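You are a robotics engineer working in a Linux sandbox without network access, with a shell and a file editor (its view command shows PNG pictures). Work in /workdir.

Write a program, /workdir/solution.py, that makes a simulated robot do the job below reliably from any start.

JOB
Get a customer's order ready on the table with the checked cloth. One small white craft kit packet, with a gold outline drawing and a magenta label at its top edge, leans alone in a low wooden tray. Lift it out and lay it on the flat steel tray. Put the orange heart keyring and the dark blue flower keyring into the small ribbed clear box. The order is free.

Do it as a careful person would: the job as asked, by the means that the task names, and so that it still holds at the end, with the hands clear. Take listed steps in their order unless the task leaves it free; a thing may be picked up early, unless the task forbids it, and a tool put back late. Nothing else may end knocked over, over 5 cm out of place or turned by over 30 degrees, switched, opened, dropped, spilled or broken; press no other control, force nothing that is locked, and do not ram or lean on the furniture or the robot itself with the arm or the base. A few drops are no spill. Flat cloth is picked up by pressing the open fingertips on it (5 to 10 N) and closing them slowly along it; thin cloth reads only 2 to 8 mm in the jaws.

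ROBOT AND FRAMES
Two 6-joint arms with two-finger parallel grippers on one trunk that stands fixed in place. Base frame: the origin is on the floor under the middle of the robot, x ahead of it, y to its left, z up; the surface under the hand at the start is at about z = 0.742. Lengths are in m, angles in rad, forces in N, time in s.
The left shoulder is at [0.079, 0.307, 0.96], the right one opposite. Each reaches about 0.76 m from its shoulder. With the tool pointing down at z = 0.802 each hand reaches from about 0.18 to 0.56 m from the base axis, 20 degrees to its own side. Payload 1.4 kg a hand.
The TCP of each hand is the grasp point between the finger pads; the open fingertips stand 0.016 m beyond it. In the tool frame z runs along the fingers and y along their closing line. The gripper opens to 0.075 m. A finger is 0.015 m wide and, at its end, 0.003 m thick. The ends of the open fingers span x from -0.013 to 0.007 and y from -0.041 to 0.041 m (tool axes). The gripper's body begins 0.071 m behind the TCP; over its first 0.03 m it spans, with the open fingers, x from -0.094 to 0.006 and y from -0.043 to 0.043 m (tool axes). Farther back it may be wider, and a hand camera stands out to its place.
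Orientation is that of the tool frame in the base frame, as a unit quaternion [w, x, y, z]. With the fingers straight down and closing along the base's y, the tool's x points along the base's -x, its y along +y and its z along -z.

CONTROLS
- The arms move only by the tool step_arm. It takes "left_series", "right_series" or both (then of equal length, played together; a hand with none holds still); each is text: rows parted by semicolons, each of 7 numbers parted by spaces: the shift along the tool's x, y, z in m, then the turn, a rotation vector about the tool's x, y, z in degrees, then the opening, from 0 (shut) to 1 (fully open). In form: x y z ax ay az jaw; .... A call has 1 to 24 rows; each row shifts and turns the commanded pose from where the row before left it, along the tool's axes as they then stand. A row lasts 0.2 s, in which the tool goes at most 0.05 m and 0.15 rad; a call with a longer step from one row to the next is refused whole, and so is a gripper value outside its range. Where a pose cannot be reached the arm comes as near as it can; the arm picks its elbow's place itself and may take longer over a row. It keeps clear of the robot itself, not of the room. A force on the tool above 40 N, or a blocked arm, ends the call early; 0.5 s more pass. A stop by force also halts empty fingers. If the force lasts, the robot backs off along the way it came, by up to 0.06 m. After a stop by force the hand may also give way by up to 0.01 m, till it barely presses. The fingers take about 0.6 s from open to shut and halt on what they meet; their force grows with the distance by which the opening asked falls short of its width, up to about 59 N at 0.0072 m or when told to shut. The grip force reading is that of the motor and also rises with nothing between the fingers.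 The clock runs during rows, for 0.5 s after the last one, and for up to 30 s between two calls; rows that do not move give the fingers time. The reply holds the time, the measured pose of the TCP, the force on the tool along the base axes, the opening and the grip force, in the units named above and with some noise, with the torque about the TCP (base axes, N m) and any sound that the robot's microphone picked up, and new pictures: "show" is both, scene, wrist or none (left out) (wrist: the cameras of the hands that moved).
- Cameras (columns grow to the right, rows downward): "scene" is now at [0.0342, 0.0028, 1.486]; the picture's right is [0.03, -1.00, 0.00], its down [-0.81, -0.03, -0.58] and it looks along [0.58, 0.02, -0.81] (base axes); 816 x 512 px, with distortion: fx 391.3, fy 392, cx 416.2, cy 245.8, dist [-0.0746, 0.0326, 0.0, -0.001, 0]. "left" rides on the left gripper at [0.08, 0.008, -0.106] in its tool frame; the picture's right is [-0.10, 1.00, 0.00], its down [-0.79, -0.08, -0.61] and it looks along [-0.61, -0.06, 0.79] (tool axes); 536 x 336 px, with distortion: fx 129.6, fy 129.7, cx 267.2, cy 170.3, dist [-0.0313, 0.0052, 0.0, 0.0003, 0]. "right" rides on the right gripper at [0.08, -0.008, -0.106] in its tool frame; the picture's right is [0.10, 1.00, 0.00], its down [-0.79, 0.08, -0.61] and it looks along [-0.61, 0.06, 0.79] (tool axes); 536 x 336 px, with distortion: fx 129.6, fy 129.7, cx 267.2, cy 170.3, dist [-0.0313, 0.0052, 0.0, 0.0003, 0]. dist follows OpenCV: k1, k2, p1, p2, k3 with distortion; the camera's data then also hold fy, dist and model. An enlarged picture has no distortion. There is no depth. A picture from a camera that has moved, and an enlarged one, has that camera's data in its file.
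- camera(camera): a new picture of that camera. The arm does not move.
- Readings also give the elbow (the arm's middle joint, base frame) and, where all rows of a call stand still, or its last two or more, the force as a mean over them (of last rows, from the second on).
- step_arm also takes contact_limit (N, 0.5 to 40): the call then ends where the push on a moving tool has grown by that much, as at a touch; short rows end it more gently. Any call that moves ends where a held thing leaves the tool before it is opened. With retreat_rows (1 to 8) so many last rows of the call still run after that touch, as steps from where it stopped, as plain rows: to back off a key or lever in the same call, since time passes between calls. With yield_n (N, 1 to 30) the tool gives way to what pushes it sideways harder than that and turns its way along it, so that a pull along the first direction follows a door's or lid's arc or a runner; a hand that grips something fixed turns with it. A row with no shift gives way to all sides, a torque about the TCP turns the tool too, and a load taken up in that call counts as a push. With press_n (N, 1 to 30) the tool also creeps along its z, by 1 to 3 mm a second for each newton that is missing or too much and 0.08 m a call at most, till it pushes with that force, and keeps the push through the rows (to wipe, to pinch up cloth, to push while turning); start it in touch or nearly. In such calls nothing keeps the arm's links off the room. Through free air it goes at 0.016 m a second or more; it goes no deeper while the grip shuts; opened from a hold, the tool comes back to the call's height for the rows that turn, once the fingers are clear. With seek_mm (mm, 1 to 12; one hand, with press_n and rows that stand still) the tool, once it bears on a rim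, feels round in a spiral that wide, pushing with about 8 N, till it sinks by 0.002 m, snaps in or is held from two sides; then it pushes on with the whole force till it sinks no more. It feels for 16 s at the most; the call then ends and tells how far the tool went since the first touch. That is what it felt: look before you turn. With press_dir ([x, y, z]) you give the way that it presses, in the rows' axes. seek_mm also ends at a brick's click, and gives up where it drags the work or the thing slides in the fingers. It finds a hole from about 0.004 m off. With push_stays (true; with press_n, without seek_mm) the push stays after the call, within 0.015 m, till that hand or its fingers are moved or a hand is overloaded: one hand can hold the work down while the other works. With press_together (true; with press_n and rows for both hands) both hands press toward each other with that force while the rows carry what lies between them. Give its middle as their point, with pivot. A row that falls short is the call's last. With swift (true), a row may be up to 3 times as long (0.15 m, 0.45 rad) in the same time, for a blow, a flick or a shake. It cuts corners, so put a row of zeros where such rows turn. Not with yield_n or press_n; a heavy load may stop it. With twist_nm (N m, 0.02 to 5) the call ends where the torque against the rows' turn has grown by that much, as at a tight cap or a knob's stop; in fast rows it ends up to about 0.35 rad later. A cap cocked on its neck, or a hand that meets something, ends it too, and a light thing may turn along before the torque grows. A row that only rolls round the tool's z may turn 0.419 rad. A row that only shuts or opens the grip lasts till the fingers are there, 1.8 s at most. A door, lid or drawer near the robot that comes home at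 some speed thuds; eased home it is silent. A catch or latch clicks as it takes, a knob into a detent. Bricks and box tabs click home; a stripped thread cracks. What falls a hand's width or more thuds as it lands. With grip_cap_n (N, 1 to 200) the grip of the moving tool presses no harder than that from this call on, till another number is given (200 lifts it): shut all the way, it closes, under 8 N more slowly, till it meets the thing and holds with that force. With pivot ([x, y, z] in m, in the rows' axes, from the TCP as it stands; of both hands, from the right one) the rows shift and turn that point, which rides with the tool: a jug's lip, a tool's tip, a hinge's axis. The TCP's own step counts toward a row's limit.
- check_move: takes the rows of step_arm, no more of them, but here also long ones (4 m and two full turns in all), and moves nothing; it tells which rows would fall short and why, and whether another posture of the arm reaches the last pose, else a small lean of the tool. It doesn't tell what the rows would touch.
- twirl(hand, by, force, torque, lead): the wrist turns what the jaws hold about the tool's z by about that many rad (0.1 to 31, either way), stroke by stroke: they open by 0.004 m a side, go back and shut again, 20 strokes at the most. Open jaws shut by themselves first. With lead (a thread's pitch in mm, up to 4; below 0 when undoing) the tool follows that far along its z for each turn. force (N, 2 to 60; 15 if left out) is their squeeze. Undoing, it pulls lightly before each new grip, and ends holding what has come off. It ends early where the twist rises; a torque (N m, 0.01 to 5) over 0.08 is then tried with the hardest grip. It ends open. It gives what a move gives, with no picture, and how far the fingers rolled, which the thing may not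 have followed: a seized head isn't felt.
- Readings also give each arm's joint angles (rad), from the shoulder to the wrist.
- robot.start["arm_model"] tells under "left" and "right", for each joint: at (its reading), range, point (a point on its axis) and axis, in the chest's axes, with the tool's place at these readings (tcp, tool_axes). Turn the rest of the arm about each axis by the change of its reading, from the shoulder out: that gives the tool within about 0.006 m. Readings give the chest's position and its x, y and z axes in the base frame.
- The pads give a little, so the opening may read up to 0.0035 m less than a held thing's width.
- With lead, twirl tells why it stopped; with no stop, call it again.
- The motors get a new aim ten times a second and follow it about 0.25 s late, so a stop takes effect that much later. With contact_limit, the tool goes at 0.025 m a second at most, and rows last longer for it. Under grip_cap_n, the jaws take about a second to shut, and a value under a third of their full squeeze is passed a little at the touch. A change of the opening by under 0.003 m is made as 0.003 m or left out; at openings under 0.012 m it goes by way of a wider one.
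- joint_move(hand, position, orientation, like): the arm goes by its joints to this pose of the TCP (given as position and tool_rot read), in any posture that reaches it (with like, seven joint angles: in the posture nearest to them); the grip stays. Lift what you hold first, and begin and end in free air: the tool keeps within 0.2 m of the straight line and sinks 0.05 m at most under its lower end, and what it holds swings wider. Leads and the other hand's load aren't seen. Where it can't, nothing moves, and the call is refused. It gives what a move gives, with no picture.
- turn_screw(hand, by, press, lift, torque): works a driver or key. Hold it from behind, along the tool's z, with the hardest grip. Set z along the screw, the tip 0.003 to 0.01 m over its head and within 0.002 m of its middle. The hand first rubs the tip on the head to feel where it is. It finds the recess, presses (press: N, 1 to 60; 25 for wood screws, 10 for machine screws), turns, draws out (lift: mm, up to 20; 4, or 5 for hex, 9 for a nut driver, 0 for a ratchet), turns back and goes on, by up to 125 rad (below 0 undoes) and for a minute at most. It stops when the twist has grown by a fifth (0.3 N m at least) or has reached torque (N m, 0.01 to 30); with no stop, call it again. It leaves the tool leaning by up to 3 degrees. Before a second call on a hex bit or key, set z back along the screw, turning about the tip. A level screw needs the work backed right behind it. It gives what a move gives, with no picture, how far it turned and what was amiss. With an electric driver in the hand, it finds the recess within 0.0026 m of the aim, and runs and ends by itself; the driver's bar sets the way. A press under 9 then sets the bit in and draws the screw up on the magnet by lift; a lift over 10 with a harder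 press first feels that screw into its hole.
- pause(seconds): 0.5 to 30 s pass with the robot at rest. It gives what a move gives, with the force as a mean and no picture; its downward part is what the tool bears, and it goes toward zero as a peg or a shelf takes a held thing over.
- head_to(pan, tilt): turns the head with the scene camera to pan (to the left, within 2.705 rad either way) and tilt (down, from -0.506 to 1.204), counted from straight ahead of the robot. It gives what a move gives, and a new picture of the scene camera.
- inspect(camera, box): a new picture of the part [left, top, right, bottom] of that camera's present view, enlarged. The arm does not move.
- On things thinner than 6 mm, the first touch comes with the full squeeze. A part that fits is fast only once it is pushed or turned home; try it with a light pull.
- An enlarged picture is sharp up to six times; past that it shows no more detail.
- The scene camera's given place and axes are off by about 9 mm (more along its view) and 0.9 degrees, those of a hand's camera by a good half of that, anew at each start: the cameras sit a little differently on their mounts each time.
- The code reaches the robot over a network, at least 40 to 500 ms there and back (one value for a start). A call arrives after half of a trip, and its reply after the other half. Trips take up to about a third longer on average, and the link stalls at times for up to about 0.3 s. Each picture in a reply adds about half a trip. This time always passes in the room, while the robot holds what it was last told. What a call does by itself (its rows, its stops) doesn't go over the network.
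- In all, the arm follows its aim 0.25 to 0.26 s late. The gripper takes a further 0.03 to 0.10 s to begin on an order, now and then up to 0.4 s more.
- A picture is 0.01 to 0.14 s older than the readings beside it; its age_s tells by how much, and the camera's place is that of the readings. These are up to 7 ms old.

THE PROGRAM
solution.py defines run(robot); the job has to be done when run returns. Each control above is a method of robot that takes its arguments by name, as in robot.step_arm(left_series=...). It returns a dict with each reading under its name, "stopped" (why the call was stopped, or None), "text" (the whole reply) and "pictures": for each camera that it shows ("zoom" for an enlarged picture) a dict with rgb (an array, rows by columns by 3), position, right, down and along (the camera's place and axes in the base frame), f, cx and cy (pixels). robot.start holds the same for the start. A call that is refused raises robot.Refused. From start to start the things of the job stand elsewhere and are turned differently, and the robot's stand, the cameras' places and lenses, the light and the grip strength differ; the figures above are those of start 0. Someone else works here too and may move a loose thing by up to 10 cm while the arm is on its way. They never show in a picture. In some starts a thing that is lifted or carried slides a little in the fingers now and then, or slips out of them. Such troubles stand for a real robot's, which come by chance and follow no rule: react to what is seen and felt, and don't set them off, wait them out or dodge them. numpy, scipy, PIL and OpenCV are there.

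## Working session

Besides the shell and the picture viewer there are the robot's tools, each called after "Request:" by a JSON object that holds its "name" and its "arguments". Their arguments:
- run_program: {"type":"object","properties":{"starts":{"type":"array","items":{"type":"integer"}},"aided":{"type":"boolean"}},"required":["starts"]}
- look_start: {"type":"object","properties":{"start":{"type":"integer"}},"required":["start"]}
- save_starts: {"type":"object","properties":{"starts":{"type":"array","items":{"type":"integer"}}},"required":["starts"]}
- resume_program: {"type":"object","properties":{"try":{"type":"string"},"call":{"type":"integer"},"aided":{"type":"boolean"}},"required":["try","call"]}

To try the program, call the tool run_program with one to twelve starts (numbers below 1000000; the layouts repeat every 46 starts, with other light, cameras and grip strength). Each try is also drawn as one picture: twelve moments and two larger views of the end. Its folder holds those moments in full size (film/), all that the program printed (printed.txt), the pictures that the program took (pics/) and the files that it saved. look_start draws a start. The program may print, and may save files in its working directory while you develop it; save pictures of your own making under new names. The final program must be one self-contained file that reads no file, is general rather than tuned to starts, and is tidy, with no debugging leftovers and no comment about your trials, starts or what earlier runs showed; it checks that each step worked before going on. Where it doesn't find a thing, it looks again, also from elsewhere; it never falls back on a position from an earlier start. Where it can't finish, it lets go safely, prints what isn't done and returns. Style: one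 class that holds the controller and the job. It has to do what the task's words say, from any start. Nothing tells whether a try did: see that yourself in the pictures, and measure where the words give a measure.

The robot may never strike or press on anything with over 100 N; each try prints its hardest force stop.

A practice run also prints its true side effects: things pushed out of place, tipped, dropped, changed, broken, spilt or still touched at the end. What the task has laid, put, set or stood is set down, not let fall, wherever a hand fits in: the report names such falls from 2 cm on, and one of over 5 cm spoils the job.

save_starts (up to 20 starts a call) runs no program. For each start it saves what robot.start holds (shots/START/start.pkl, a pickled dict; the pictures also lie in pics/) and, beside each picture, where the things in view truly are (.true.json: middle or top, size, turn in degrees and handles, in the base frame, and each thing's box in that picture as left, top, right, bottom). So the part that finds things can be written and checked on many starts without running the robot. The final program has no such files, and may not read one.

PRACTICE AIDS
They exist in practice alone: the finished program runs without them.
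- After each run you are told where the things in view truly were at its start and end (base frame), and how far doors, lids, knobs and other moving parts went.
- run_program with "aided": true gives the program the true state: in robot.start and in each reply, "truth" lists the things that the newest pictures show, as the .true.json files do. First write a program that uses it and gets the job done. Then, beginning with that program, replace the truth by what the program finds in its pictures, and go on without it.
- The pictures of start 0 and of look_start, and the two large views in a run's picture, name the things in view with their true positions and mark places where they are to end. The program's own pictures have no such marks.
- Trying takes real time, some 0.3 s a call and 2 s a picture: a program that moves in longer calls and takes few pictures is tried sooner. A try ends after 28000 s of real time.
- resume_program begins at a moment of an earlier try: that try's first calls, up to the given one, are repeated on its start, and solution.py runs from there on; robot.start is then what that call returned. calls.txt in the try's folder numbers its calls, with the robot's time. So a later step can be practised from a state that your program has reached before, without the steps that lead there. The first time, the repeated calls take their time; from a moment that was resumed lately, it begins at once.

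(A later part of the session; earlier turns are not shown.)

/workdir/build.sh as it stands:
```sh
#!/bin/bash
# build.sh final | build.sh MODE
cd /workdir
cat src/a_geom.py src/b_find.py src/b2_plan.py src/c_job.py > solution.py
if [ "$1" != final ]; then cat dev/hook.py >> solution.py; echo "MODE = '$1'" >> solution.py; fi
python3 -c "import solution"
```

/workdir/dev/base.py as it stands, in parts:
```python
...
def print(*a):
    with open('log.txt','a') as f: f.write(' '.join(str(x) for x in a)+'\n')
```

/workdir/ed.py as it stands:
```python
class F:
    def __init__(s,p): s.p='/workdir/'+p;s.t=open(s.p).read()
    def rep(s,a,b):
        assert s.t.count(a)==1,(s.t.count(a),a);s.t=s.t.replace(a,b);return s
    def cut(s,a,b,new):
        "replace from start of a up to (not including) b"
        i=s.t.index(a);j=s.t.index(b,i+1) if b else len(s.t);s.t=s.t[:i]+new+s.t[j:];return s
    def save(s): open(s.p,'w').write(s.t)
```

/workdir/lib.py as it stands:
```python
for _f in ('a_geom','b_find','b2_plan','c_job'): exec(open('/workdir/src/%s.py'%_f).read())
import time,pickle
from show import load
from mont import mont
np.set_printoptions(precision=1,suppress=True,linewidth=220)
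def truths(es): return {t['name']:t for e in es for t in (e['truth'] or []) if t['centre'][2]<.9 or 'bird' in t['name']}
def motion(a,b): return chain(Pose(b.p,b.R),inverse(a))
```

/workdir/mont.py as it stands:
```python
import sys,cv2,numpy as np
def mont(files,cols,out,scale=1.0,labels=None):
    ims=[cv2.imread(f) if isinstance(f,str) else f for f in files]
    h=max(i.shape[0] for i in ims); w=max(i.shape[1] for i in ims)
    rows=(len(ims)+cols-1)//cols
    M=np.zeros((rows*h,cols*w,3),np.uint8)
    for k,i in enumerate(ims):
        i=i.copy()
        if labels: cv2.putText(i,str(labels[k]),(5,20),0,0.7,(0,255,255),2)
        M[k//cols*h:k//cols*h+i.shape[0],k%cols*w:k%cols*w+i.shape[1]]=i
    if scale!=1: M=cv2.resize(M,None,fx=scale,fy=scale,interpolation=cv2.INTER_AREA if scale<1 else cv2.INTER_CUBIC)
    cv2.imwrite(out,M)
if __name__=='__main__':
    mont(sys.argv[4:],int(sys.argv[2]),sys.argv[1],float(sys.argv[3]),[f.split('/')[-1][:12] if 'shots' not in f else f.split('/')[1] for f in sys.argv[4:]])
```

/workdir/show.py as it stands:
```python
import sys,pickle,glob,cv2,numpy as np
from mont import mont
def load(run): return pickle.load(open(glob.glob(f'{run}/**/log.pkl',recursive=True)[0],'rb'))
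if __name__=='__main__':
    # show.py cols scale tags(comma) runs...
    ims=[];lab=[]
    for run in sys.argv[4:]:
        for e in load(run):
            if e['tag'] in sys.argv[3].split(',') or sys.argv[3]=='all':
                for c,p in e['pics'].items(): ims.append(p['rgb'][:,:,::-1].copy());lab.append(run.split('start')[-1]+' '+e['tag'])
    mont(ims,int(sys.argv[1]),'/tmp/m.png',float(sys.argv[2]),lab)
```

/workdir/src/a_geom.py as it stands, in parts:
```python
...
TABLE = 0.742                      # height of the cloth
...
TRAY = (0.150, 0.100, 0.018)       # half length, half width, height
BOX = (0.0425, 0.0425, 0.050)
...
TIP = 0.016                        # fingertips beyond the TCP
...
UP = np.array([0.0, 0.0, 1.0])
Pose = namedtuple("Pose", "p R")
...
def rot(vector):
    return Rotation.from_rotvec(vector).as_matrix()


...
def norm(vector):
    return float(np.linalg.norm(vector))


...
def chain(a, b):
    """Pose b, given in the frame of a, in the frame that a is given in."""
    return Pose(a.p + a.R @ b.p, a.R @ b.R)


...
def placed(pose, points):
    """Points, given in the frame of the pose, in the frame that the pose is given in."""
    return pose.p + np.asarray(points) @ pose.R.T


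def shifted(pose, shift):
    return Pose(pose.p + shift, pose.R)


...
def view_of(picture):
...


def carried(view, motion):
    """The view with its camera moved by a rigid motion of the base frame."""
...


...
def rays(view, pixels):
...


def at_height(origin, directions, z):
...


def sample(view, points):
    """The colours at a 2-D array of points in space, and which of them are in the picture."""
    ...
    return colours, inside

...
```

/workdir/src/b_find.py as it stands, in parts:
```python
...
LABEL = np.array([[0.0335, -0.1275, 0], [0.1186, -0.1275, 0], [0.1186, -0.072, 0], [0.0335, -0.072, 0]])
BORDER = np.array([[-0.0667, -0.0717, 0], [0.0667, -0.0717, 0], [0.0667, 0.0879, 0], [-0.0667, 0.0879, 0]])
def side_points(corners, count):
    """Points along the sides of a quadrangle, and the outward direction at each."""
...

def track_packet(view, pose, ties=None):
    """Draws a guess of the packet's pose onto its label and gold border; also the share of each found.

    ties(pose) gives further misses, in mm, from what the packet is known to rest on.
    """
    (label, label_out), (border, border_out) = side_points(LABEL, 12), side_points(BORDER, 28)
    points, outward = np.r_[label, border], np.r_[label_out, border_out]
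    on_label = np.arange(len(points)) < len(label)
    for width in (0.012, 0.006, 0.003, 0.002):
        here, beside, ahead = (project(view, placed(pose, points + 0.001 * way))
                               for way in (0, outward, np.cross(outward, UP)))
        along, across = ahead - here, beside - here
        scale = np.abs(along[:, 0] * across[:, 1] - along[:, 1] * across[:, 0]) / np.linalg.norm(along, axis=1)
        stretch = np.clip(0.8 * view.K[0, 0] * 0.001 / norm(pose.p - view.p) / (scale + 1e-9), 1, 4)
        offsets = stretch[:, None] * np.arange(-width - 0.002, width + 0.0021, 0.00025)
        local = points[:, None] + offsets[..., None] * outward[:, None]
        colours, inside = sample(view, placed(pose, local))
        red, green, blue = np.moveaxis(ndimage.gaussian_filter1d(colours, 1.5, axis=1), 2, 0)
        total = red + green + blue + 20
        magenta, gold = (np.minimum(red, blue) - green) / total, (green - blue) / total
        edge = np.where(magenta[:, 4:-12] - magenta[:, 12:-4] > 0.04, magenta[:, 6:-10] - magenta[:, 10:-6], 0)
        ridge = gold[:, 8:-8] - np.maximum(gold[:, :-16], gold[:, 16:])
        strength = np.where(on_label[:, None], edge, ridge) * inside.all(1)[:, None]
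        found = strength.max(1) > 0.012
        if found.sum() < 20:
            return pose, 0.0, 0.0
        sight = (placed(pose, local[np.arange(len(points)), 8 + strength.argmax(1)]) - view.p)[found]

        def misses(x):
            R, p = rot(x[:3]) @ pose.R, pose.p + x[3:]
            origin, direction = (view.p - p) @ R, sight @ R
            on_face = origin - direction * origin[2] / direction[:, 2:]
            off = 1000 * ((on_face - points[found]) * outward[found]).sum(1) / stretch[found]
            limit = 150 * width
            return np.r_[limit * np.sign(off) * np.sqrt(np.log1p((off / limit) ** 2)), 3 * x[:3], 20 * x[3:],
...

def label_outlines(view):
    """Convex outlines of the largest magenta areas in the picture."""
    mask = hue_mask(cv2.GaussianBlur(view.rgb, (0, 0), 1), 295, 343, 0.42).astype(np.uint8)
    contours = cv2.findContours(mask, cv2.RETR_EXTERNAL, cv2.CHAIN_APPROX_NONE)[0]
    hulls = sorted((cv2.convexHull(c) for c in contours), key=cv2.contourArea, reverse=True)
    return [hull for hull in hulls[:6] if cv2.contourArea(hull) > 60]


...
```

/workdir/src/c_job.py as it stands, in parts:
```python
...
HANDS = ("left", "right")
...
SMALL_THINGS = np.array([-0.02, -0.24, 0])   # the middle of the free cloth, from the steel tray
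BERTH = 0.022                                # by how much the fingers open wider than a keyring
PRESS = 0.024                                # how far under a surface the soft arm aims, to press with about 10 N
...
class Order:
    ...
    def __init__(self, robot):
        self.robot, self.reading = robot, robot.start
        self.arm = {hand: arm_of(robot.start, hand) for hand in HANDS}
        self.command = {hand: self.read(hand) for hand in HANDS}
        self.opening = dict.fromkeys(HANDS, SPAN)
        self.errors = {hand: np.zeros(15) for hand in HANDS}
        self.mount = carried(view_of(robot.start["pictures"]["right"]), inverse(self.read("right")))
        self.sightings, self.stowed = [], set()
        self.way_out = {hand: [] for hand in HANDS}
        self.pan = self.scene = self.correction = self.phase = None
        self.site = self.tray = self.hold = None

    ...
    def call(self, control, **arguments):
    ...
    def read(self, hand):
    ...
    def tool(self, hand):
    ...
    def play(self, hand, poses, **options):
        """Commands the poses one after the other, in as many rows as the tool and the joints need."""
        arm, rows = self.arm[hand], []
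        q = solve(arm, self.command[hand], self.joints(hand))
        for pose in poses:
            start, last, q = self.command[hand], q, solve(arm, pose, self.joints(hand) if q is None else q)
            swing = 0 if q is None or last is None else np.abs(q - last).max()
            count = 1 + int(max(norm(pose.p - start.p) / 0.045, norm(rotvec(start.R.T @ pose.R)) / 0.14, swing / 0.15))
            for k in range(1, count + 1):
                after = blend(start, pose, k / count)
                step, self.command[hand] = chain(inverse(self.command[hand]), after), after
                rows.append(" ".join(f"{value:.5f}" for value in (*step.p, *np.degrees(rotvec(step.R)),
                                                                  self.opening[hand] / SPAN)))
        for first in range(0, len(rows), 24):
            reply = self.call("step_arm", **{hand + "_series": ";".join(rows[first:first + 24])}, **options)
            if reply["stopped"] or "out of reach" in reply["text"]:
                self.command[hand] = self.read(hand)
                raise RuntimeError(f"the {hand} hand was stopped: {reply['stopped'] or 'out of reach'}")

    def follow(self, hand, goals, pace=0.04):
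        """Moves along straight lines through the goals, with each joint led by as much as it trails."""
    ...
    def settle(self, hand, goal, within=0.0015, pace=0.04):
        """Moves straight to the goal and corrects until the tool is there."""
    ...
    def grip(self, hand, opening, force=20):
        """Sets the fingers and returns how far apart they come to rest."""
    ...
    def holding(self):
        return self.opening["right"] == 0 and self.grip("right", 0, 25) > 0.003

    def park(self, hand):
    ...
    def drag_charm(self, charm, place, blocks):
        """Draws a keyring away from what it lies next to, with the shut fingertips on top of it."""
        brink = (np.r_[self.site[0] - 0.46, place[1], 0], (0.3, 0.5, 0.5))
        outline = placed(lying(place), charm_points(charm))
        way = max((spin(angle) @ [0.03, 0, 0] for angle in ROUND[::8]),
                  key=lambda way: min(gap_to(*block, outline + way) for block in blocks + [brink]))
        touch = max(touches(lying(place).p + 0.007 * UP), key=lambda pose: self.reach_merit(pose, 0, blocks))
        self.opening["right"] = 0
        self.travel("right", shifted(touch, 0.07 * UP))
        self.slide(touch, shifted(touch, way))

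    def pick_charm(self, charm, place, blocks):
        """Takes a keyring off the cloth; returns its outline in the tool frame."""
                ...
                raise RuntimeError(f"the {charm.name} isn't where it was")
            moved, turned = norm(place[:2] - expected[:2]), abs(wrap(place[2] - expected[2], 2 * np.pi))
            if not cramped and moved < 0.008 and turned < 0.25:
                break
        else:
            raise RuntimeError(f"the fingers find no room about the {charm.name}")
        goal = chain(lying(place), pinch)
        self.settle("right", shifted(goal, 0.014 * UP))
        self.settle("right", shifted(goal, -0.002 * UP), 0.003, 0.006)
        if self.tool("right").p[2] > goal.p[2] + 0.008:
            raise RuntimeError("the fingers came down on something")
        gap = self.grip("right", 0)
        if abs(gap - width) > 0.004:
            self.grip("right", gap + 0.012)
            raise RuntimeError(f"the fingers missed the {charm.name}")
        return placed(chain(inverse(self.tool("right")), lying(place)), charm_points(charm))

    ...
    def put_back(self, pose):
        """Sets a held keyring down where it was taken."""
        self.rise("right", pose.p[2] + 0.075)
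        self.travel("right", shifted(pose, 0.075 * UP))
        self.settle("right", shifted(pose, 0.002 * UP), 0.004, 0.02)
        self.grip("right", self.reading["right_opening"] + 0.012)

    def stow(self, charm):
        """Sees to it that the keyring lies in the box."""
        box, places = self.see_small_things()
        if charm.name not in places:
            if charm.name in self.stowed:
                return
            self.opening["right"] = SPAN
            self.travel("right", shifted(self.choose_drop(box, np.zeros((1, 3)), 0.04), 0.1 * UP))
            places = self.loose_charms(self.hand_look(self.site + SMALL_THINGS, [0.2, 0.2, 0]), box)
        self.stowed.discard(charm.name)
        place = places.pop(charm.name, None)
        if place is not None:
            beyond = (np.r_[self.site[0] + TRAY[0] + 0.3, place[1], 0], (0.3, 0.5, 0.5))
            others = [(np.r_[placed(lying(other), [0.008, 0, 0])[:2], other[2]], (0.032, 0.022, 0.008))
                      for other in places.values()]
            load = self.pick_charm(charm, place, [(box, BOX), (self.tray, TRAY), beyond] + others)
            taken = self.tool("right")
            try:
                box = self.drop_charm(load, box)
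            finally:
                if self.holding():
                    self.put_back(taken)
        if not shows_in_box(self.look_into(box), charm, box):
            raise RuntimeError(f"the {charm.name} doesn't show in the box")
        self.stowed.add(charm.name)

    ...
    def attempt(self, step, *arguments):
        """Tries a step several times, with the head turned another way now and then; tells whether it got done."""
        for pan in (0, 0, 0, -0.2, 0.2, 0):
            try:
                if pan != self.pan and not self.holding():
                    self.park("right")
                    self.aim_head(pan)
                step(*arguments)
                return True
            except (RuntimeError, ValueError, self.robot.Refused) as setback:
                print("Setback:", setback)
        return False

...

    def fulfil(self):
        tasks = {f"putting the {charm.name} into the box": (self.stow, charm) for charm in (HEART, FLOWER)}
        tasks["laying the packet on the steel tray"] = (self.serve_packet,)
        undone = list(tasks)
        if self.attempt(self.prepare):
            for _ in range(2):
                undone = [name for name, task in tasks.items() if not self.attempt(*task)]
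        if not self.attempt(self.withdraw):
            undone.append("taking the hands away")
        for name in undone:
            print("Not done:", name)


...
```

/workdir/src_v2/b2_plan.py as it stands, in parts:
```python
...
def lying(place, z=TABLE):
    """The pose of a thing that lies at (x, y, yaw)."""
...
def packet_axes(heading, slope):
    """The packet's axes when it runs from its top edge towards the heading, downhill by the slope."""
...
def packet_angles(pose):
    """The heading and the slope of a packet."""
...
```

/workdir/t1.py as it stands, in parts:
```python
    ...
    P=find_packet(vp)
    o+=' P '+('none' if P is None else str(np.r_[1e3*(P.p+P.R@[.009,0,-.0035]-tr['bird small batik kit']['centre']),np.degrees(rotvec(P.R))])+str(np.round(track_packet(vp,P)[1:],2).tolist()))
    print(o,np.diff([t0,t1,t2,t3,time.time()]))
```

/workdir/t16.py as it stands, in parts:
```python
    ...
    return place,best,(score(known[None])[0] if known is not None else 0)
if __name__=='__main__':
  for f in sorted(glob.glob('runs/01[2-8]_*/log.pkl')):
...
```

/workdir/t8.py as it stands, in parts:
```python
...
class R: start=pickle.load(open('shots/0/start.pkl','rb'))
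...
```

```bash
cd /workdir && cat > t18.py <<'EOF'
from lib import *
es=load('runs/019_start99')
for e in [e for e in es if e['tag']=='see_packet'][:5:3]:
    view=carried(view_of(e['pics']['zoom']),Pose(*e['state']['correction']))
    g=Pose(np.array([.5784,.3146,.8312]),packet_axes(np.radians(89.8),np.radians(37.2)))
    for k in range(3):
        f=track_packet(view,g); g=f[0]; print(1e3*g.p,np.degrees(packet_angles(g)),np.round(f[1:],2)*100)
    border,out=side_points(BORDER,28)
    offs=np.arange(-.004,.0041,.0005)
    c,_=sample(view,placed(g,border[:,None]+offs[:,None]*out[:,None]))
    for s in range(4):
        m=c[28*s:28*s+28].mean(0); print(s,m[0],m[8],1e3*((m[:,1]-m[:,2])/(m.sum(1)+20)))
        print('   r-b',1e3*((m[:,0]-m[:,2])/(m.sum(1)+20)), '\n   grey', m.mean(1))
EOF
python3 t18.py
```

```text
[578.6 314.7 831. ] [89.7 37.2] [92. 39.]
[578.8 314.8 830.7] [89.8 37.2] [94. 38.]
[578.6 314.7 831. ] [89.8 37.2] [90. 37.]
0 [155.5 141.  134.3] [131.7 107.5 102. ] [14.8 15.2 15.6 16.2 17.  17.8 18.  17.2 15.3 12.3  8.5  4.6  1.1 -2.  -4.7 -6.9 -8.5]
   r-b [46.9 48.6 51.1 54.6 59.7 66.1 73.3 79.3 82.3 82.4 79.3 73.8 68.1 63.9 60.7 58.  55.9] 
   grey [143.6 144.1 144.  142.2 137.7 130.9 123.  116.8 113.7 113.6 116.6 122.  127.8 131.5 133.6 134.5 134.8]
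1 [129.3 116.  108.2] [110.3  95.1  84.7] [20.9 21.6 22.7 24.4 26.3 28.6 31.1 33.3 33.6 33.1 31.7 29.  26.4 24.3 22.9 21.4 20.3]
   r-b [56.5 57.7 60.  63.5 67.2 71.8 77.  81.7 82.5 81.7 79.  73.5 68.4 64.2 61.3 58.4 56.3] 
   grey [117.8 118.1 117.2 114.6 111.4 106.6 101.5  97.3  96.7  97.4  99.7 104.5 109.6 113.3 114.9 116.4 116.9]
2 [117.8 105.1  96.2] [98.5 84.9 74. ] [26.4 27.8 29.7 31.8 34.1 35.7 37.2 38.9 39.5 38.  36.2 34.4 32.6 30.9 29.3 27.9 27.4]
   r-b [63.7 66.2 70.  73.9 78.  81.  84.1 87.2 88.4 85.6 82.2 78.7 75.4 72.3 69.3 66.7 65.4] 
   grey [106.4 104.7 101.7  98.6  95.3  92.7  89.8  87.1  85.8  87.3  89.5  91.9  93.6  95.1  96.5  97.3  96.6]
3 [158.3 145.1 138. ] [131.1 113.1  99.7] [15.6 16.6 18.5 20.8 23.6 27.3 31.3 34.5 36.8 35.5 31.6 27.7 24.  20.8 18.6 16.7 15.5]
   r-b [44.2 46.1 49.2 53.5 58.9 66.6 74.9 81.6 86.2 83.3 75.2 67.3 59.8 53.6 49.5 46.2 44.1] 
   grey [147.1 147.7 147.6 146.2 142.7 134.4 125.9 119.1 114.6 117.6 125.8 134.2 141.7 147.5 148.7 148.9 148.5]
[578.5 314.5 831.6] [89.6 37.2] [88. 21.]
[579.2 314.7 830.9] [89.5 37.2] [83. 17.]
[578.2 314.4 831.8] [89.7 37.2] [88. 17.]
0 [155.2 140.6 134. ] [131.1 106.9 101.6] [14.8 15.1 15.6 16.2 16.7 17.  16.9 16.3 14.7 12.   8.7  5.1  1.6 -1.8 -4.6 -6.7 -8.5]
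   r-b [47.1 48.9 51.5 55.  59.8 65.4 71.7 77.7 82.  82.7 80.3 75.6 70.3 65.5 61.7 58.8 56.8] 
   grey [143.3 143.7 143.3 141.6 137.7 131.7 124.6 117.8 113.2 112.3 115.  119.9 125.  129.6 132.7 134.3 134.6]
1 [130.6 116.8 109. ] [111.1  95.9  85.6] [20.8 21.9 23.3 24.7 26.3 28.3 30.3 32.  32.8 32.2 30.6 28.5 26.3 24.2 22.4 20.8 19.7]
   r-b [57.4 59.  61.3 64.1 67.8 72.  76.3 79.8 81.6 80.4 77.1 72.5 67.5 63.2 59.9 57.5 55.8] 
   grey [118.8 118.7 117.6 115.3 111.5 107.  102.4  99.   97.5  98.8 102.1 106.6 111.1 114.4 116.5 117.4 117.6]
2 [119.1 106.2  97.4] [103.1  89.4  78.8] [25.9 27.  28.4 29.9 31.6 33.4 34.9 36.1 36.3 36.  34.9 33.5 32.  30.3 28.9 27.5 26.5]
   r-b [63.4 65.3 67.8 70.7 74.1 77.6 80.6 82.6 83.3 82.7 80.3 77.3 74.  70.8 67.9 65.5 63.8] 
   grey [107.6 106.6 104.8 102.4  99.4  96.3  93.4  91.3  90.4  90.7  92.4  94.6  96.8  98.8  99.9 100.4 100. ]
3 [159.  145.6 138.2] [132.3 114.5 101.4] [16.  17.1 18.7 20.8 23.6 26.9 30.8 34.1 35.6 34.4 31.1 27.1 23.5 20.6 18.5 16.9 15.7]
   r-b [45.  47.1 50.  54.1 59.5 66.2 74.  80.9 83.9 81.2 74.1 65.8 58.9 53.5 49.5 46.4 44.4] 
   grey [147.6 148.  147.8 145.9 141.6 134.9 126.5 119.2 116.  119.  126.6 135.5 142.7 146.9 148.6 148.8 148.4]
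```

```bash
cd /workdir && nproc && cat > t19.py <<'EOF'
import sys,glob,pickle,os
from multiprocessing import Pool
from lib import *
src=open('src/b_find.py').read()
def variant(gold,base,thr):
    s=src[src.index('def track_packet'):src.index('def label_outlines')]
    s=s.replace('(green - blue) / total',gold)
    if base==12:
        s=s.replace('-width - 0.002, width + 0.0021','-width - 0.003, width + 0.0031').replace('magenta[:, 4:-12] - magenta[:, 12:-4]','magenta[:, 8:-16] - magenta[:, 16:-8]').replace('magenta[:, 6:-10] - magenta[:, 10:-6]','magenta[:, 10:-14] - magenta[:, 14:-10]')
        s=s.replace('gold[:, 8:-8] - np.maximum(gold[:, :-16], gold[:, 16:])','gold[:, 12:-12] - np.maximum(gold[:, :-24], gold[:, 24:])').replace('8 + strength','12 + strength')
    g=dict(globals()); exec(s,g); return g['track_packet']
V={'old':variant('(green - blue) / total',8,.012),'rb8':variant('(red - blue) / total',8,.012),'rb12':variant('(red - blue) / total',12,.012),'rg12':variant('(red + green - 2 * blue) / total / 1.5',12,.012),'lb12':variant('-np.log(blue + 10) / 6',12,.012)}
def cases():
    C=[]
    for f in sorted(glob.glob('runs/01[2-9]_*/log.pkl')):
        es=load(f[:-8]); P=[e for e in es if e['tag']=='see_packet']
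        for e in P:
            t=[t for t in e['truth'] or [] if 'small batik' in t['name']]
            if t: C.append((f[5:-8],e['n'],carried(view_of(e['pics']['zoom']),Pose(*e['state']['correction'])),np.array(t[0]['centre'])))
    return C
def work(c):
    name,n,view,true=c; G=[]
    for hull in label_outlines(view)[:3]:
        corners = cv2.approxPolyDP(hull, 0.03 * cv2.arcLength(hull, True), True)[::-1, 0].astype(float)
        for turn in range(4 if len(corners) == 4 else 0):
            _, turns, shifts, errors = cv2.solvePnPGeneric(LABEL, np.roll(corners, turn, 0), view.K, view.dist, flags=cv2.SOLVEPNP_IPPE)
            G += [chain(view, Pose(t.ravel(), rot(r.ravel()))) for r, t in zip(turns, shifts)]
    G=[g for g in G if g.R[:, 2] @ (view.p - g.p) > 0 and TABLE - 0.1 < g.p[2] < TABLE + 0.4]
    out={}
    for k,fn in V.items():
        F=[fn(view,g) for g in G]; d=[placed(f[0],[.009,0,-.0035])-true for f in F]
        ok=[abs(x[2])<.012 and norm(x[:2])<.035 for x in d]
        good=max([(f[2],f[1],x[2]) for f,o,x in zip(F,ok,d) if o],default=(0,0,0)); bad=max([f[2] for f,o in zip(F,ok) if not o and f[1]>.4],default=0)
        out[k]=(good[0],good[1],good[2],bad)
    return name,n,true,out
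if __name__=='__main__':
    C=cases(); print(len(C))
    with Pool(os.cpu_count()) as p: R=p.map(work,C)
    pickle.dump(R,open('/tmp/r19.pkl','wb'))
    for k in V:
        A=np.array([r[3][k] for r in R]); g=A[:,0]>0
        print(k,'found',g.sum(),'>.4:',(A[:,0]>.4).sum(),'pct',100*np.percentile(A[g,0],[0,2,5,10,25,50]),'dz std %.1f'%(1e3*A[g,2].std()),'bad',100*np.sort(A[:,3])[-8:])
EOF
OMP_NUM_THREADS=1 OPENBLAS_NUM_THREADS=1 timeout 560 python3 t19.py
```

```text
2
377
old found 374 >.4: 366 pct [19.6 44.1 72.6 77.7 83.9 94.6] dz std 3.1 bad [48.2 48.2 48.2 48.2 49.1 50.  50.  50.9]
rb8 found 374 >.4: 374 pct [75.  76.8 78.6 81.2 92.  94.6] dz std 3.1 bad [65.2 65.2 67.  67.  67.  67.9 67.9 69.6]
rb12 found 374 >.4: 374 pct [75.  75.9 77.7 79.5 92.2 94.6] dz std 3.1 bad [63.4 64.3 65.2 65.2 66.1 66.1 66.1 68.8]
rg12 found 374 >.4: 374 pct [75.  75.9 77.7 79.5 92.2 94.6] dz std 3.2 bad [61.6 61.6 62.5 65.2 66.1 67.  67.9 69.6]
lb12 found 373 >.4: 373 pct [72.3 75.  77.7 80.4 92.9 97.3] dz std 3.1 bad [71.4 71.4 72.3 72.3 72.3 72.3 74.1 77.7]
```

```bash
cd /workdir && grep -A16 'grip<take_packet' runs/019_start66/log.txt | cut -c1-140 | head -60;  grep -A7 'grip<take_packet' runs/019_start64/log.txt | cut -c1-140; grep -l "left the tool" runs/01[2-9]*/log.txt
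```

```text
105 169s grip<take_packet<serve_packet r [533.8 196.5 929.2] F [-1. -1.  2.] open 20.6 22N  
106 170s grip<holding<take_packet r [534.1 196.4 929.3] F [-3. -2.  1.] open 20.6 22N  
107 171s grip<holding<serve_packet r [534.1 196.4 929.3] F [-2. -2.  1.] open 20.4 22N  
108 172s follow<park<lay_packet l [481.1 371.9 893. ] F [-0.  1. -3.] open 0.0 40N  stopped in row 6 (right hand): the held thing left the t
Setback: the left hand was stopped: stopped in row 6 (right hand): the held thing left the tool; the commanded pose is now the measured one
109 174s grip<holding<serve_packet r [533.7 194.3 919.9] F [2. 1. 1.] open 5.6 26N  
110 176s follow<travel<park l [270.5 470.9 978.6] F [4. 2. 1.] open 0.0 40N  
   find_packet [528.4 309.1 873.9] [91.2 18.6] [100.  95.]
112 182s follow<lay_packet<serve_packet r [362.2  97.9 976.4] F [ 0. -2.  2.] open 5.4 26N  
113 185s follow<lay_packet<serve_packet r [354.7  82.3 974.6] F [-0. -5. -0.] open 5.4 26N  
114 186s follow<settle<lay_packet r [393.7  88.4 929.7] F [-3. -9. -0.] open 5.4 26N  
115 187s follow<settle<lay_packet r [394.7  85.4 930.5] F [ 1.  7. -2.] open 5.4 26N  
116 187s follow<settle<lay_packet r [395.3  84.3 935.6] F [ 0.  3. -2.] open 5.4 26N  
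117 188s follow<settle<lay_packet r [394.5  84.8 935.2] F [-1. -5. -2.] open 5.4 26N  
   settled [-0.8 -0.7  0.6] [-1.2  1.1 -0.5] q [ 67.  55.  59.  47. 155. -29.]
   find_packet [505.2  75.9 879.8] [-4.5 25.2] [83. 88.]
119 190s follow<settle<lay_packet r [392.9  85.9 893.5] F [ 0.  6. -1.] open 5.4 26N  
105 177s grip<take_packet<serve_packet r [546.2 150.3 929. ] F [-1. -2.  1.] open 23.2 22N  
106 178s grip<holding<take_packet r [546.1 150.2 928.5] F [-1. -2.  2.] open 23.2 22N  
107 179s grip<holding<serve_packet r [546.1 150.2 928.6] F [-0. -2.  2.] open 23.2 22N  
108 182s follow<park<lay_packet l [490.4 326.2 928.1] F [ 0. -0. -2.] open 0.0 35N  
109 185s follow<travel<park l [268.3 470.2 981.3] F [ 3. -0. -1.] open 0.0 35N  
   find_packet [537.4 253.6 891.1] [92.6 16.8] [100.  96.]
111 191s follow<lay_packet<serve_packet r [380.7  52.4 971.2] F [ 1. -2. -0.] open 5.6 27N  
112 193s follow<lay_packet<serve_packet r [374.8  36.5 969.4] F [-1. -5. -1.] open 5.6 27N  
runs/012_start13/log.txt
runs/012_start2/log.txt
runs/012_start3/log.txt
runs/012_start5/log.txt
runs/012_start6/log.txt
runs/012_start7/log.txt
runs/012_start8/log.txt
runs/015_start53/log.txt
runs/016_start52/log.txt
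runs/016_start55/log.txt
runs/019_start66/log.txt
runs/019_start69/log.txt
```

```bash
cd /workdir && cat > t20.py <<'EOF'
import re,glob,numpy as np
R=[]
for f in sorted(glob.glob('runs/01[5-9]_*/log.txt')):
    L=open(f).read().split('\n')
    for i,l in enumerate(L):
        if 'grip<pick_charm' in l and 'settled' in L[i-1]:
            j=i-2; rows=[]
            while 'follow<settle' in L[j]: rows.insert(0,L[j]); j-=1
            v=lambda s,k:np.array(re.findall(r'\[(.*?)\]',s)[k].split(),float)
            goal=v(rows[-1],0)-v(L[i-1],0)
            print(f[5:-8].ljust(13),' | '.join('%4.1f %4.1f %2.0fN'%(np.hypot(*(v(r,0)-goal)[:2]),(v(r,0)-goal)[2],v(r,1)[2]) for r in rows).ljust(64),l[l.index('open'):].strip(),'dz %.1f'%(v(l,0)-goal)[2])
EOF
python3 t20.py
```

```text
015_start50    1.4  2.9  5N |  0.7  3.4  4N |  1.3  3.5  7N |  0.5  2.2  8N    open 42.9 18N dz 3.1
015_start50    0.7  3.4  3N |  0.7  3.4  4N |  0.4  2.7  6N                    open 39.4 18N dz 2.9
015_start53    0.9  1.5  3N                                                    open 43.0 17N dz 1.9
015_start53    0.8  1.8  3N                                                    open 39.3 16N dz 1.3
015_start56    1.8  3.2  4N |  2.2  2.5  6N |  1.9  2.5  7N |  2.4  2.4  8N    open 0.0 41N dz 2.7
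015_start56    0.2  2.0  4N                                                    open 42.9 17N dz 2.0
015_start56    1.6  2.0  2N                                                    open 39.4 18N dz 1.6
015_start59    1.4  1.4  8N                                                    open 43.0 17N dz 1.6
015_start59    1.0  1.8  3N                                                    open 39.6 17N dz 2.3
015_start63    1.0  2.6  7N                                                    open 43.0 18N dz 2.6
015_start63    2.2  4.4  3N |  1.7  3.5  5N |  0.9  3.3  6N |  1.5  3.3  8N    open 39.3 16N dz 3.0
015_start65    0.6  2.9  5N                                                    open 37.6 17N dz 2.4
015_start65    0.6  7.3  6N |  0.4  6.2  8N |  0.9  6.3 10N |  1.1  5.8 10N    open 39.8 17N dz 6.7
015_start73    1.9  1.8  6N                                                    open 43.0 19N dz 1.8
015_start73    2.1  3.1  5N |  1.4  2.6  4N |  1.4  2.8  6N |  1.6  2.7  3N    open 39.7 18N dz 2.7
015_start77    0.8  2.8  3N                                                    open 42.9 17N dz 2.8
015_start77    2.1  4.2  3N |  2.1  4.0  6N |  2.0  4.2  5N |  2.3  3.8  6N    open 39.5 16N dz 4.1
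016_start47    0.3  2.2  4N                                                    open 42.9 16N dz 2.2
016_start47    1.5  2.9  5N |  0.7  2.9  6N                                    open 39.6 17N dz 3.1
016_start48    0.0  1.9  3N                                                    open 42.9 16N dz 2.7
016_start48    0.9  2.6  3N                                                    open 0.0 26N dz 2.3
016_start48    1.5  2.8  4N |  0.3  2.8  4N                                    open 39.5 16N dz 3.8
016_start49    1.7  0.5  2N                                                    open 43.1 19N dz 0.3
016_start49    2.4  0.1  3N                                                    open 39.4 19N dz 1.0
016_start51    0.7  3.0  6N |  1.1  2.6  6N                                    open 43.0 17N dz 2.6
016_start51    2.6  3.5  4N |  2.5  3.6  3N |  2.2  2.7  4N |  2.2  2.8  5N    open 39.4 16N dz 3.7
016_start52    0.5  2.9  4N                                                    open 42.8 19N dz 2.1
016_start52    1.1  6.9  4N |  0.1  6.4  5N |  1.2  6.2  8N |  0.7  5.5 10N    open 35.7 16N dz 6.3
016_start52    0.9  7.2  6N |  0.7  6.6  8N |  1.0  6.1 10N |  0.5  6.2 10N    open 39.4 18N dz 6.2
016_start52    2.3  6.7  4N |  3.1  6.7  5N |  3.3  6.1  9N |  2.8  5.1  9N    open 39.4 17N dz 5.7
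016_start52    2.2  8.1  3N |  1.9  7.8  5N |  1.9  6.8  8N |  1.9  7.2  8N    open 39.4 17N dz 7.4
016_start54    1.3  3.5  4N |  1.4  2.8  4N |  0.9  2.8  6N                    open 42.9 17N dz 2.8
016_start54    1.2  2.0  3N                                                    open 39.5 19N dz 2.0
016_start55    1.4  3.6  2N |  1.6  2.8  5N |  1.7  3.0  5N |  1.1  3.3  7N    open 43.0 18N dz 2.4
016_start55    2.4  2.3  5N |  2.0  4.2  2N |  4.7  2.8  4N |  4.2  2.7  4N    open 0.8 1N dz 1.9
016_start55    1.6  2.9  3N |  1.9  2.9  4N |  1.6  2.9  5N |  0.6  1.5  6N    open 39.4 16N dz 2.2
016_start57    0.3  1.6  3N                                                    open 43.0 17N dz 2.0
016_start57    0.3  2.4  2N                                                    open 39.5 17N dz 2.6
016_start58    1.7  1.2  4N                                                    open 43.0 16N dz 1.6
016_start58    0.5  2.9  3N                                                    open 39.4 16N dz 1.9
016_start60    1.5  2.4  4N                                                    open 38.4 20N dz 2.4
016_start60    0.6  1.2  3N                                                    open 39.3 20N dz 0.8
016_start61    1.8  2.7  4N |  1.8  2.0  4N                                    open 43.0 20N dz 1.8
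016_start61    1.8  0.9  4N                                                    open 0.0 1N dz 0.9
016_start61    2.2  2.1  2N |  2.1  1.1  2N                                    open 39.4 18N dz 1.3
016_start62    0.8  2.1  5N                                                    open 42.9 15N dz 2.1
016_start62    0.8  1.7  3N                                                    open 39.4 16N dz 1.1
019_start111   1.0  2.6  7N                                                    open 37.6 17N dz 2.7
019_start111   2.2  1.6  2N                                                    open 0.0 45N dz 2.2
019_start111   1.3  1.2  3N                                                    open 39.6 17N dz 1.2
019_start46    3.7  1.2  6N |  2.7  2.0  6N |  2.7  1.8  6N |  2.6  2.0  7N    open 0.0 4N dz 1.4
019_start46    0.6  2.6  5N                                                    open 37.9 18N dz 2.6
019_start46    2.1  1.8  3N                                                    open 39.6 16N dz 1.3
019_start64    1.3  2.2  5N                                                    open 43.1 20N dz 1.5
019_start64    1.5  2.8  6N |  1.4  2.9  5N |  1.5  2.8  6N |  1.1  2.4  7N    open 0.3 3N dz 2.0
019_start64    1.0  3.8  4N |  1.0  3.8  5N |  0.6  2.8  6N                    open 39.4 20N dz 2.5
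019_start66    1.0  4.1  4N |  1.2  3.4  6N |  1.3  3.3  8N |  1.3  3.3 10N    open 43.0 21N dz 3.8
019_start66    0.4  1.5  3N                                                    open 0.0 19N dz 1.7
019_start66    0.5  2.0  4N                                                    open 39.4 19N dz 2.0
019_start67    0.1  2.6  3N                                                    open 43.0 17N dz 2.6
019_start67    0.6  1.4  2N                                                    open 39.4 17N dz 1.4
019_start68    0.5  2.3  6N                                                    open 42.8 18N dz 2.2
019_start68    0.5  2.9  1N                                                    open 39.6 18N dz 2.8
019_start69    2.1  0.3  5N                                                    open 43.0 17N dz 0.0
019_start69    0.5  1.3  3N                                                    open 39.2 16N dz 0.9
019_start69    7.1 -0.4 12N |  7.7 -2.2 17N |  7.8 -2.1 17N |  7.2 -2.1 18N    open 31.1 16N dz -1.9
019_start69    8.2 -2.1 20N |  8.3 -1.9 21N |  8.4 -2.4 20N |  9.0 -2.4 21N    open 39.4 16N dz -2.5
019_start70    0.9  3.5  7N |  0.2  3.5  9N |  0.3  3.5 11N |  0.2  2.9 13N    open 57.2 16N dz 2.4
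019_start70    3.2  1.3 16N |  3.3  0.7 23N |  4.0  1.1 23N |  4.0  1.1 24N    open 62.9 18N dz 1.0
019_start70    1.3  4.1  8N |  1.1  3.6 11N |  1.5  3.4 14N |  1.4  3.4 13N    open 54.1 16N dz 2.8
019_start70    1.0  3.8  8N |  0.5  3.3 10N |  1.0  3.1 12N |  0.6  3.2 14N    open 52.3 17N dz 2.9
019_start70    2.1  4.3  8N |  1.7  4.0 10N |  1.9  3.6 12N |  2.8  3.3 13N    open 48.1 16N dz 3.2
019_start70    1.0  3.5  3N |  0.6  3.4  6N |  0.7  2.5  6N                    open 39.8 17N dz 3.0
019_start70    1.7  3.6  5N |  1.3  3.7 10N |  1.7  3.1 12N |  1.3  3.4 12N    open 43.4 12N dz 3.0
019_start71    0.5  2.2  6N                                                    open 43.1 18N dz 2.5
019_start71    0.9  1.9  4N                                                    open 39.4 17N dz 2.6
019_start96    2.4  2.8  3N |  1.7  2.9  4N |  1.9  2.5  5N |  1.9  2.5  6N    open 42.9 18N dz 2.4
019_start96    0.6  2.3  2N                                                    open 40.0 16N dz 2.3
019_start98    1.5  2.8  7N |  0.3  2.6  9N                                    open 42.9 19N dz 2.5
019_start98    0.9  4.0  5N |  0.9  4.0  6N |  0.7  3.5  7N |  1.8  4.0  8N    open 39.8 20N dz 3.3
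019_start99    1.1  2.8  5N |  0.7  2.2  4N                                    open 43.0 17N dz 2.5
019_start99    0.8  1.0  2N                                                    open 39.2 17N dz -1.0
```

```bash
cd /workdir && cat > solution.py <<'EOF'
import numpy as np
def run(robot):
    def show(tag, r):
        print(tag, np.round(1e3*np.array(r['right_position'])), r['stopped'], '|', ' '.join(l for l in r['text'].split('\n') if not l.startswith(('time','left_','right_','chest','head','right joints','left joints','truth','stops so far')))[:400])
    show('still', robot.step_arm(right_series='0 0 0 0 0 0 1'))
    show('out', robot.step_arm(right_series=';'.join(['0 -0.04 0 0 0 0 1']*18)))
    show('still', robot.step_arm(right_series='0 0 0 0 0 0 1'))
    show('back4', robot.step_arm(right_series='0 0.04 0 0 0 0 1'))
    show('back4', robot.step_arm(right_series='0 0.04 0 0 0 0 1'))
    r=robot.step_arm(right_series=';'.join(['0 0.04 0 0 0 0 1']*4)); show('back16', r)
    for k in range(2):
        r=robot.joint_move(hand='right', position=r['right_position'], orientation=r['right_tool_rot'], like=r['right_joint angles']); show('jm', r); print(r['time_s'])
        r=robot.step_arm(right_series='0 0 0 0 0 0 1'); show('still', r)
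    r=robot.joint_move(hand='right', position=[.2,-.52,.98], orientation=r['right_tool_rot'], like=r['right_joint angles']); show('jm', r); print(r['time_s'])
    r=robot.step_arm(right_series='0 0 0 0 0 0 1'); show('still', r)
EOF
```

```text
(no output)
```

Request:
{"name": "run_program", "arguments": {"starts": [0], "aided": true}}

```text
start 0: the program ran to its end; ended at 13 s after 12 calls; force stops 0; side effects: none; picture: runs/020_start0/film.png
truly, at the start (base frame, m): bird small batik kit middle [0.529, 0.217, 0.827], turned 180.0 degrees; bun tray middle [0.5, 0.0, 0.751], turned 180.0 degrees; heart keyring middle [0.361, -0.199, 0.745], turned -116.0 degrees; ribbed clear box middle [0.405, -0.338, 0.767], turned -125.0 degrees; flower keyring middle [0.538, -0.186, 0.745], turned -65.0 degrees; wooden small kit tray middle [0.51, 0.22, 0.82], turned 180.0 degrees; heart keyring middle [0.688, -0.136, 0.949], turned -141.0 degrees; wooden big kit tray middle [0.685, 0.515, 1.03], turned 180.0 degrees; star keyring middle [0.689, -0.138, 1.169], turned -141.0 degrees; fish large batik kit middle [0.685, 0.477, 1.106], turned 180.0 degrees; butterfly large batik kit middle [0.685, 0.486, 1.104], turned 180.0 degrees; flower large batik kit middle [0.685, 0.469, 1.111], turned 180.0 degrees; turtle large batik kit middle [0.685, 0.46, 1.119], turned 180.0 degrees; star keyring middle [0.735, -0.194, 0.949], turned -141.0 degrees; pegboard stand middle [0.756, -0.205, 1.06], turned 129.0 degrees
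truly, at the end (base frame, m): bird small batik kit middle [0.529, 0.217, 0.827], turned 180.0 degrees; bun tray middle [0.5, 0.0, 0.751], turned 180.0 degrees; heart keyring middle [0.361, -0.199, 0.745], turned -116.0 degrees; ribbed clear box middle [0.405, -0.338, 0.767], turned -125.0 degrees; flower keyring middle [0.538, -0.186, 0.745], turned -65.0 degrees; wooden small kit tray middle [0.51, 0.22, 0.82], turned 180.0 degrees; wooden big kit tray middle [0.685, 0.515, 1.03], turned 180.0 degrees; fish large batik kit middle [0.685, 0.477, 1.106], turned 180.0 degrees; butterfly large batik kit middle [0.685, 0.486, 1.104], turned 180.0 degrees; flower large batik kit middle [0.685, 0.469, 1.111], turned 180.0 degrees; turtle large batik kit middle [0.685, 0.46, 1.119], turned 180.0 degrees
still [ 319. -229. 1020.] None | 
out [ 319. -480. 1018.] None | right hand out of reach, approached as far as the arm can: row 7 (row 7: joint 4 at its end (1 is at the shoulder); short by 0.03 m and 0.0 rad)
still [ 319. -480. 1018.] None | 
back4 [ 321. -443. 1014.] None | 
back4 [ 321. -403. 1016.] None | 
back16 [ 319. -240. 1018.] None | 
jm [ 319. -240. 1018.] None | 
7.8
still [ 319. -240. 1018.] None | 
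jm [ 319. -240. 1018.] None | 
9.6
still [ 319. -240. 1018.] None | 
jm [ 201. -522.  979.] None | 
12.2
still [ 201. -521.  979.] None |
```

```bash
cd /workdir && cat runs/020_start0/printed.txt | cut -c1-520; ./build.sh final
```

```text
still [ 319. -229. 1020.] None | 
out [ 319. -480. 1018.] None | right hand out of reach, approached as far as the arm can: row 7 (row 7: joint 4 at its end (1 is at the shoulder); short by 0.03 m and 0.0 rad)
still [ 319. -480. 1018.] None | 
back4 [ 321. -443. 1014.] None | 
back4 [ 321. -403. 1016.] None | 
back16 [ 319. -240. 1018.] None | 
jm [ 319. -240. 1018.] None | 
7.8
still [ 319. -240. 1018.] None | 
jm [ 319. -240. 1018.] None | 
9.6
still [ 319. -240. 1018.] None | 
jm [ 201. -522.  979.] None | 
12.2
still [ 201. -521.  979.] None | 
```

```bash
cd /workdir && python3 - <<'EOF'
from lib import *
import glob,json
es=load('runs/019_start70')
e=[e for e in es if e['n']==24][0]; v=carried(view_of(e['pics']['zoom']),Pose(*e['state']['correction'])); t=e['state']['tray']
print(1e3*t)
for px in [(1100-816,430),(1400-816,431),(1562-816,428),(1500-816,243),(1432-816,35)]:
    print(1e3*(at_height(v.p,rays(v,[px]),TABLE)[0][:2]-t[:2]))
# ranges of the small things relative to the tray
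R={}
for f in glob.glob('shots/*/pics/*scene*.true.json')+glob.glob('shots/*/*scene*.true.json'):
    T=json.load(open(f)); T=T if isinstance(T,list) else T.get('things',T)
    tr=[x for x in T if x['name']=='bun tray'][0]['centre']
    for x in T:
        if x['name'] in('heart keyring','flower keyring','ribbed clear box') and x['centre'][2]<.8: R.setdefault(x['name'],[]).append(np.array(x['centre'][:2])-tr[:2])
for k,a in R.items(): a=np.array(a); print(k,len(a),1e3*a.min(0),1e3*a.max(0))
EOF
```

```text
[490.  52.   0.]
[-177.  -167.1]
[-177.7 -360.4]
[-175.7 -465.4]
[ -39.3 -465.3]
[ 153.5 -466.6]
heart keyring 36 [-149. -321.] [ -34. -141.]
ribbed clear box 36 [-118. -358.] [  33. -254.]
flower keyring 36 [ -50. -328.] [  53. -138.]
```

```bash
cd /workdir && cat > /tmp/e3.py <<'EOF'
from ed import F
F('src/b_find.py').rep('(green - blue) / total','(red - blue) / total').save()
f=F('src/c_job.py')
f.rep('''BERTH = 0.022 ''','''CORNER = np.array([-0.177, -0.466, 0])       # the table's near right corner, likewise
BERTH = 0.022 ''')
f.rep('''                self.command[hand] = self.read(hand)
                raise RuntimeError(f"the {hand} hand was stopped: {reply['stopped'] or 'out of reach'}")
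''','''                self.anchor()
                raise RuntimeError(f"the {hand} hand was stopped: {reply['stopped'] or 'out of reach'}")

    def anchor(self):
        """Commands both hands to where they are, as a stop leaves their commands in doubt."""
        for hand in HANDS:
            self.command[hand] = self.read(hand)
            with suppress(self.robot.Refused):
                self.call("joint_move", hand=hand, position=self.reading[hand + "_position"],
                          orientation=self.reading[hand + "_tool_rot"], like=self.reading[hand + "_joint angles"])
''')
f.rep('''        return self.opening["right"] == 0 and self.grip("right", 0, 25) > 0.003
''','''        """Whether the right fingers are shut and press on something."""
        return (self.opening["right"] == 0 and self.grip("right", 0, 25) > 0.003
                and self.reading["right_finger_force"] > 5)

    def set_down(self):
        """Lowers what the right hand still holds until it rests, and lets it go."""
        if self.holding():
            fall = self.tool("right").p[2] - TABLE - TIP
            with suppress(RuntimeError):
                self.play("right", [shifted(self.command["right"], -fall * UP)], contact_limit=8)
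            self.way_out["right"] = [chain(self.tool("right"), Pose(-0.05 * UP, np.eye(3)))]
            self.grip("right", self.reading["right_opening"] + 0.016)
''')
f.rep('''        brink = (np.r_[self.site[0] - 0.46, place[1], 0], (0.3, 0.5, 0.5))
''','')
f.rep('for block in blocks + [brink]))','for block in blocks))')
f.rep('''        self.settle("right", shifted(goal, -0.002 * UP), 0.003, 0.006)
''','''        self.follow("right", [shifted(goal, -0.003 * UP)], 0.006)
''')
f.rep('''        self.settle("right", shifted(pose, 0.002 * UP), 0.004, 0.02)
''','''        self.follow("right", [shifted(pose, 0.002 * UP)], 0.012)
''')
f.rep('''    def stow(self, charm):
        """Sees to it that the keyring lies in the box."""
''','''    def obstacles(self, box, others):
        """Blocks for the fingers to keep out of: the things about, the stand at the back, the air off the table."""
        corner = self.site + CORNER
        stand = (self.site + [TRAY[0] + 0.3, 0, 0]) * [1, 1, 0], (0.3, 1, 0.5)
        brinks = [(np.r_[corner[:2] - 0.3 * np.eye(2)[axis], 0], np.r_[np.roll([0.3, 1], axis), 0.004])
                  for axis in (0, 1)]
        charms = [(np.r_[placed(lying(other), [0.008, 0, 0])[:2], other[2]], (0.032, 0.022, 0.008)) for other in others]
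        return [(box, BOX), (self.tray, TRAY), stand] + brinks + charms

    def stow(self, charm):
        """Sees to it that the keyring lies in the box."""
        self.set_down()
''')
f.cut('''            beyond = (np.r_[self.site[0]''','''            taken = self.tool("right")''','''            load = self.pick_charm(charm, place, self.obstacles(box, places.values()))
''')
f.cut('''            except (RuntimeError, ValueError, self.robot.Refused) as setback:''','''    def fulfil(self):''','''            except self.setbacks as setback:
                print("Setback:", setback)
        for retreat in (self.set_down, lambda: self.park("right"), lambda: self.park("left")):
            with suppress(*self.setbacks):
                retreat()
        return False

''')
f.rep('''        if not self.attempt(self.withdraw):
            undone.append("taking the hands away")
''','')
f.rep('''        self.robot, self.reading = robot, robot.start
''','''        self.robot, self.reading = robot, robot.start
        self.setbacks = (RuntimeError, ValueError, robot.Refused)
''')
f.save()
EOF
PYTHONPATH=/workdir python3 /tmp/e3.py && ./build.sh kp && awk 'length>120{print FILENAME": "FNR}' src/*.py
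```

```text
(no output)
```

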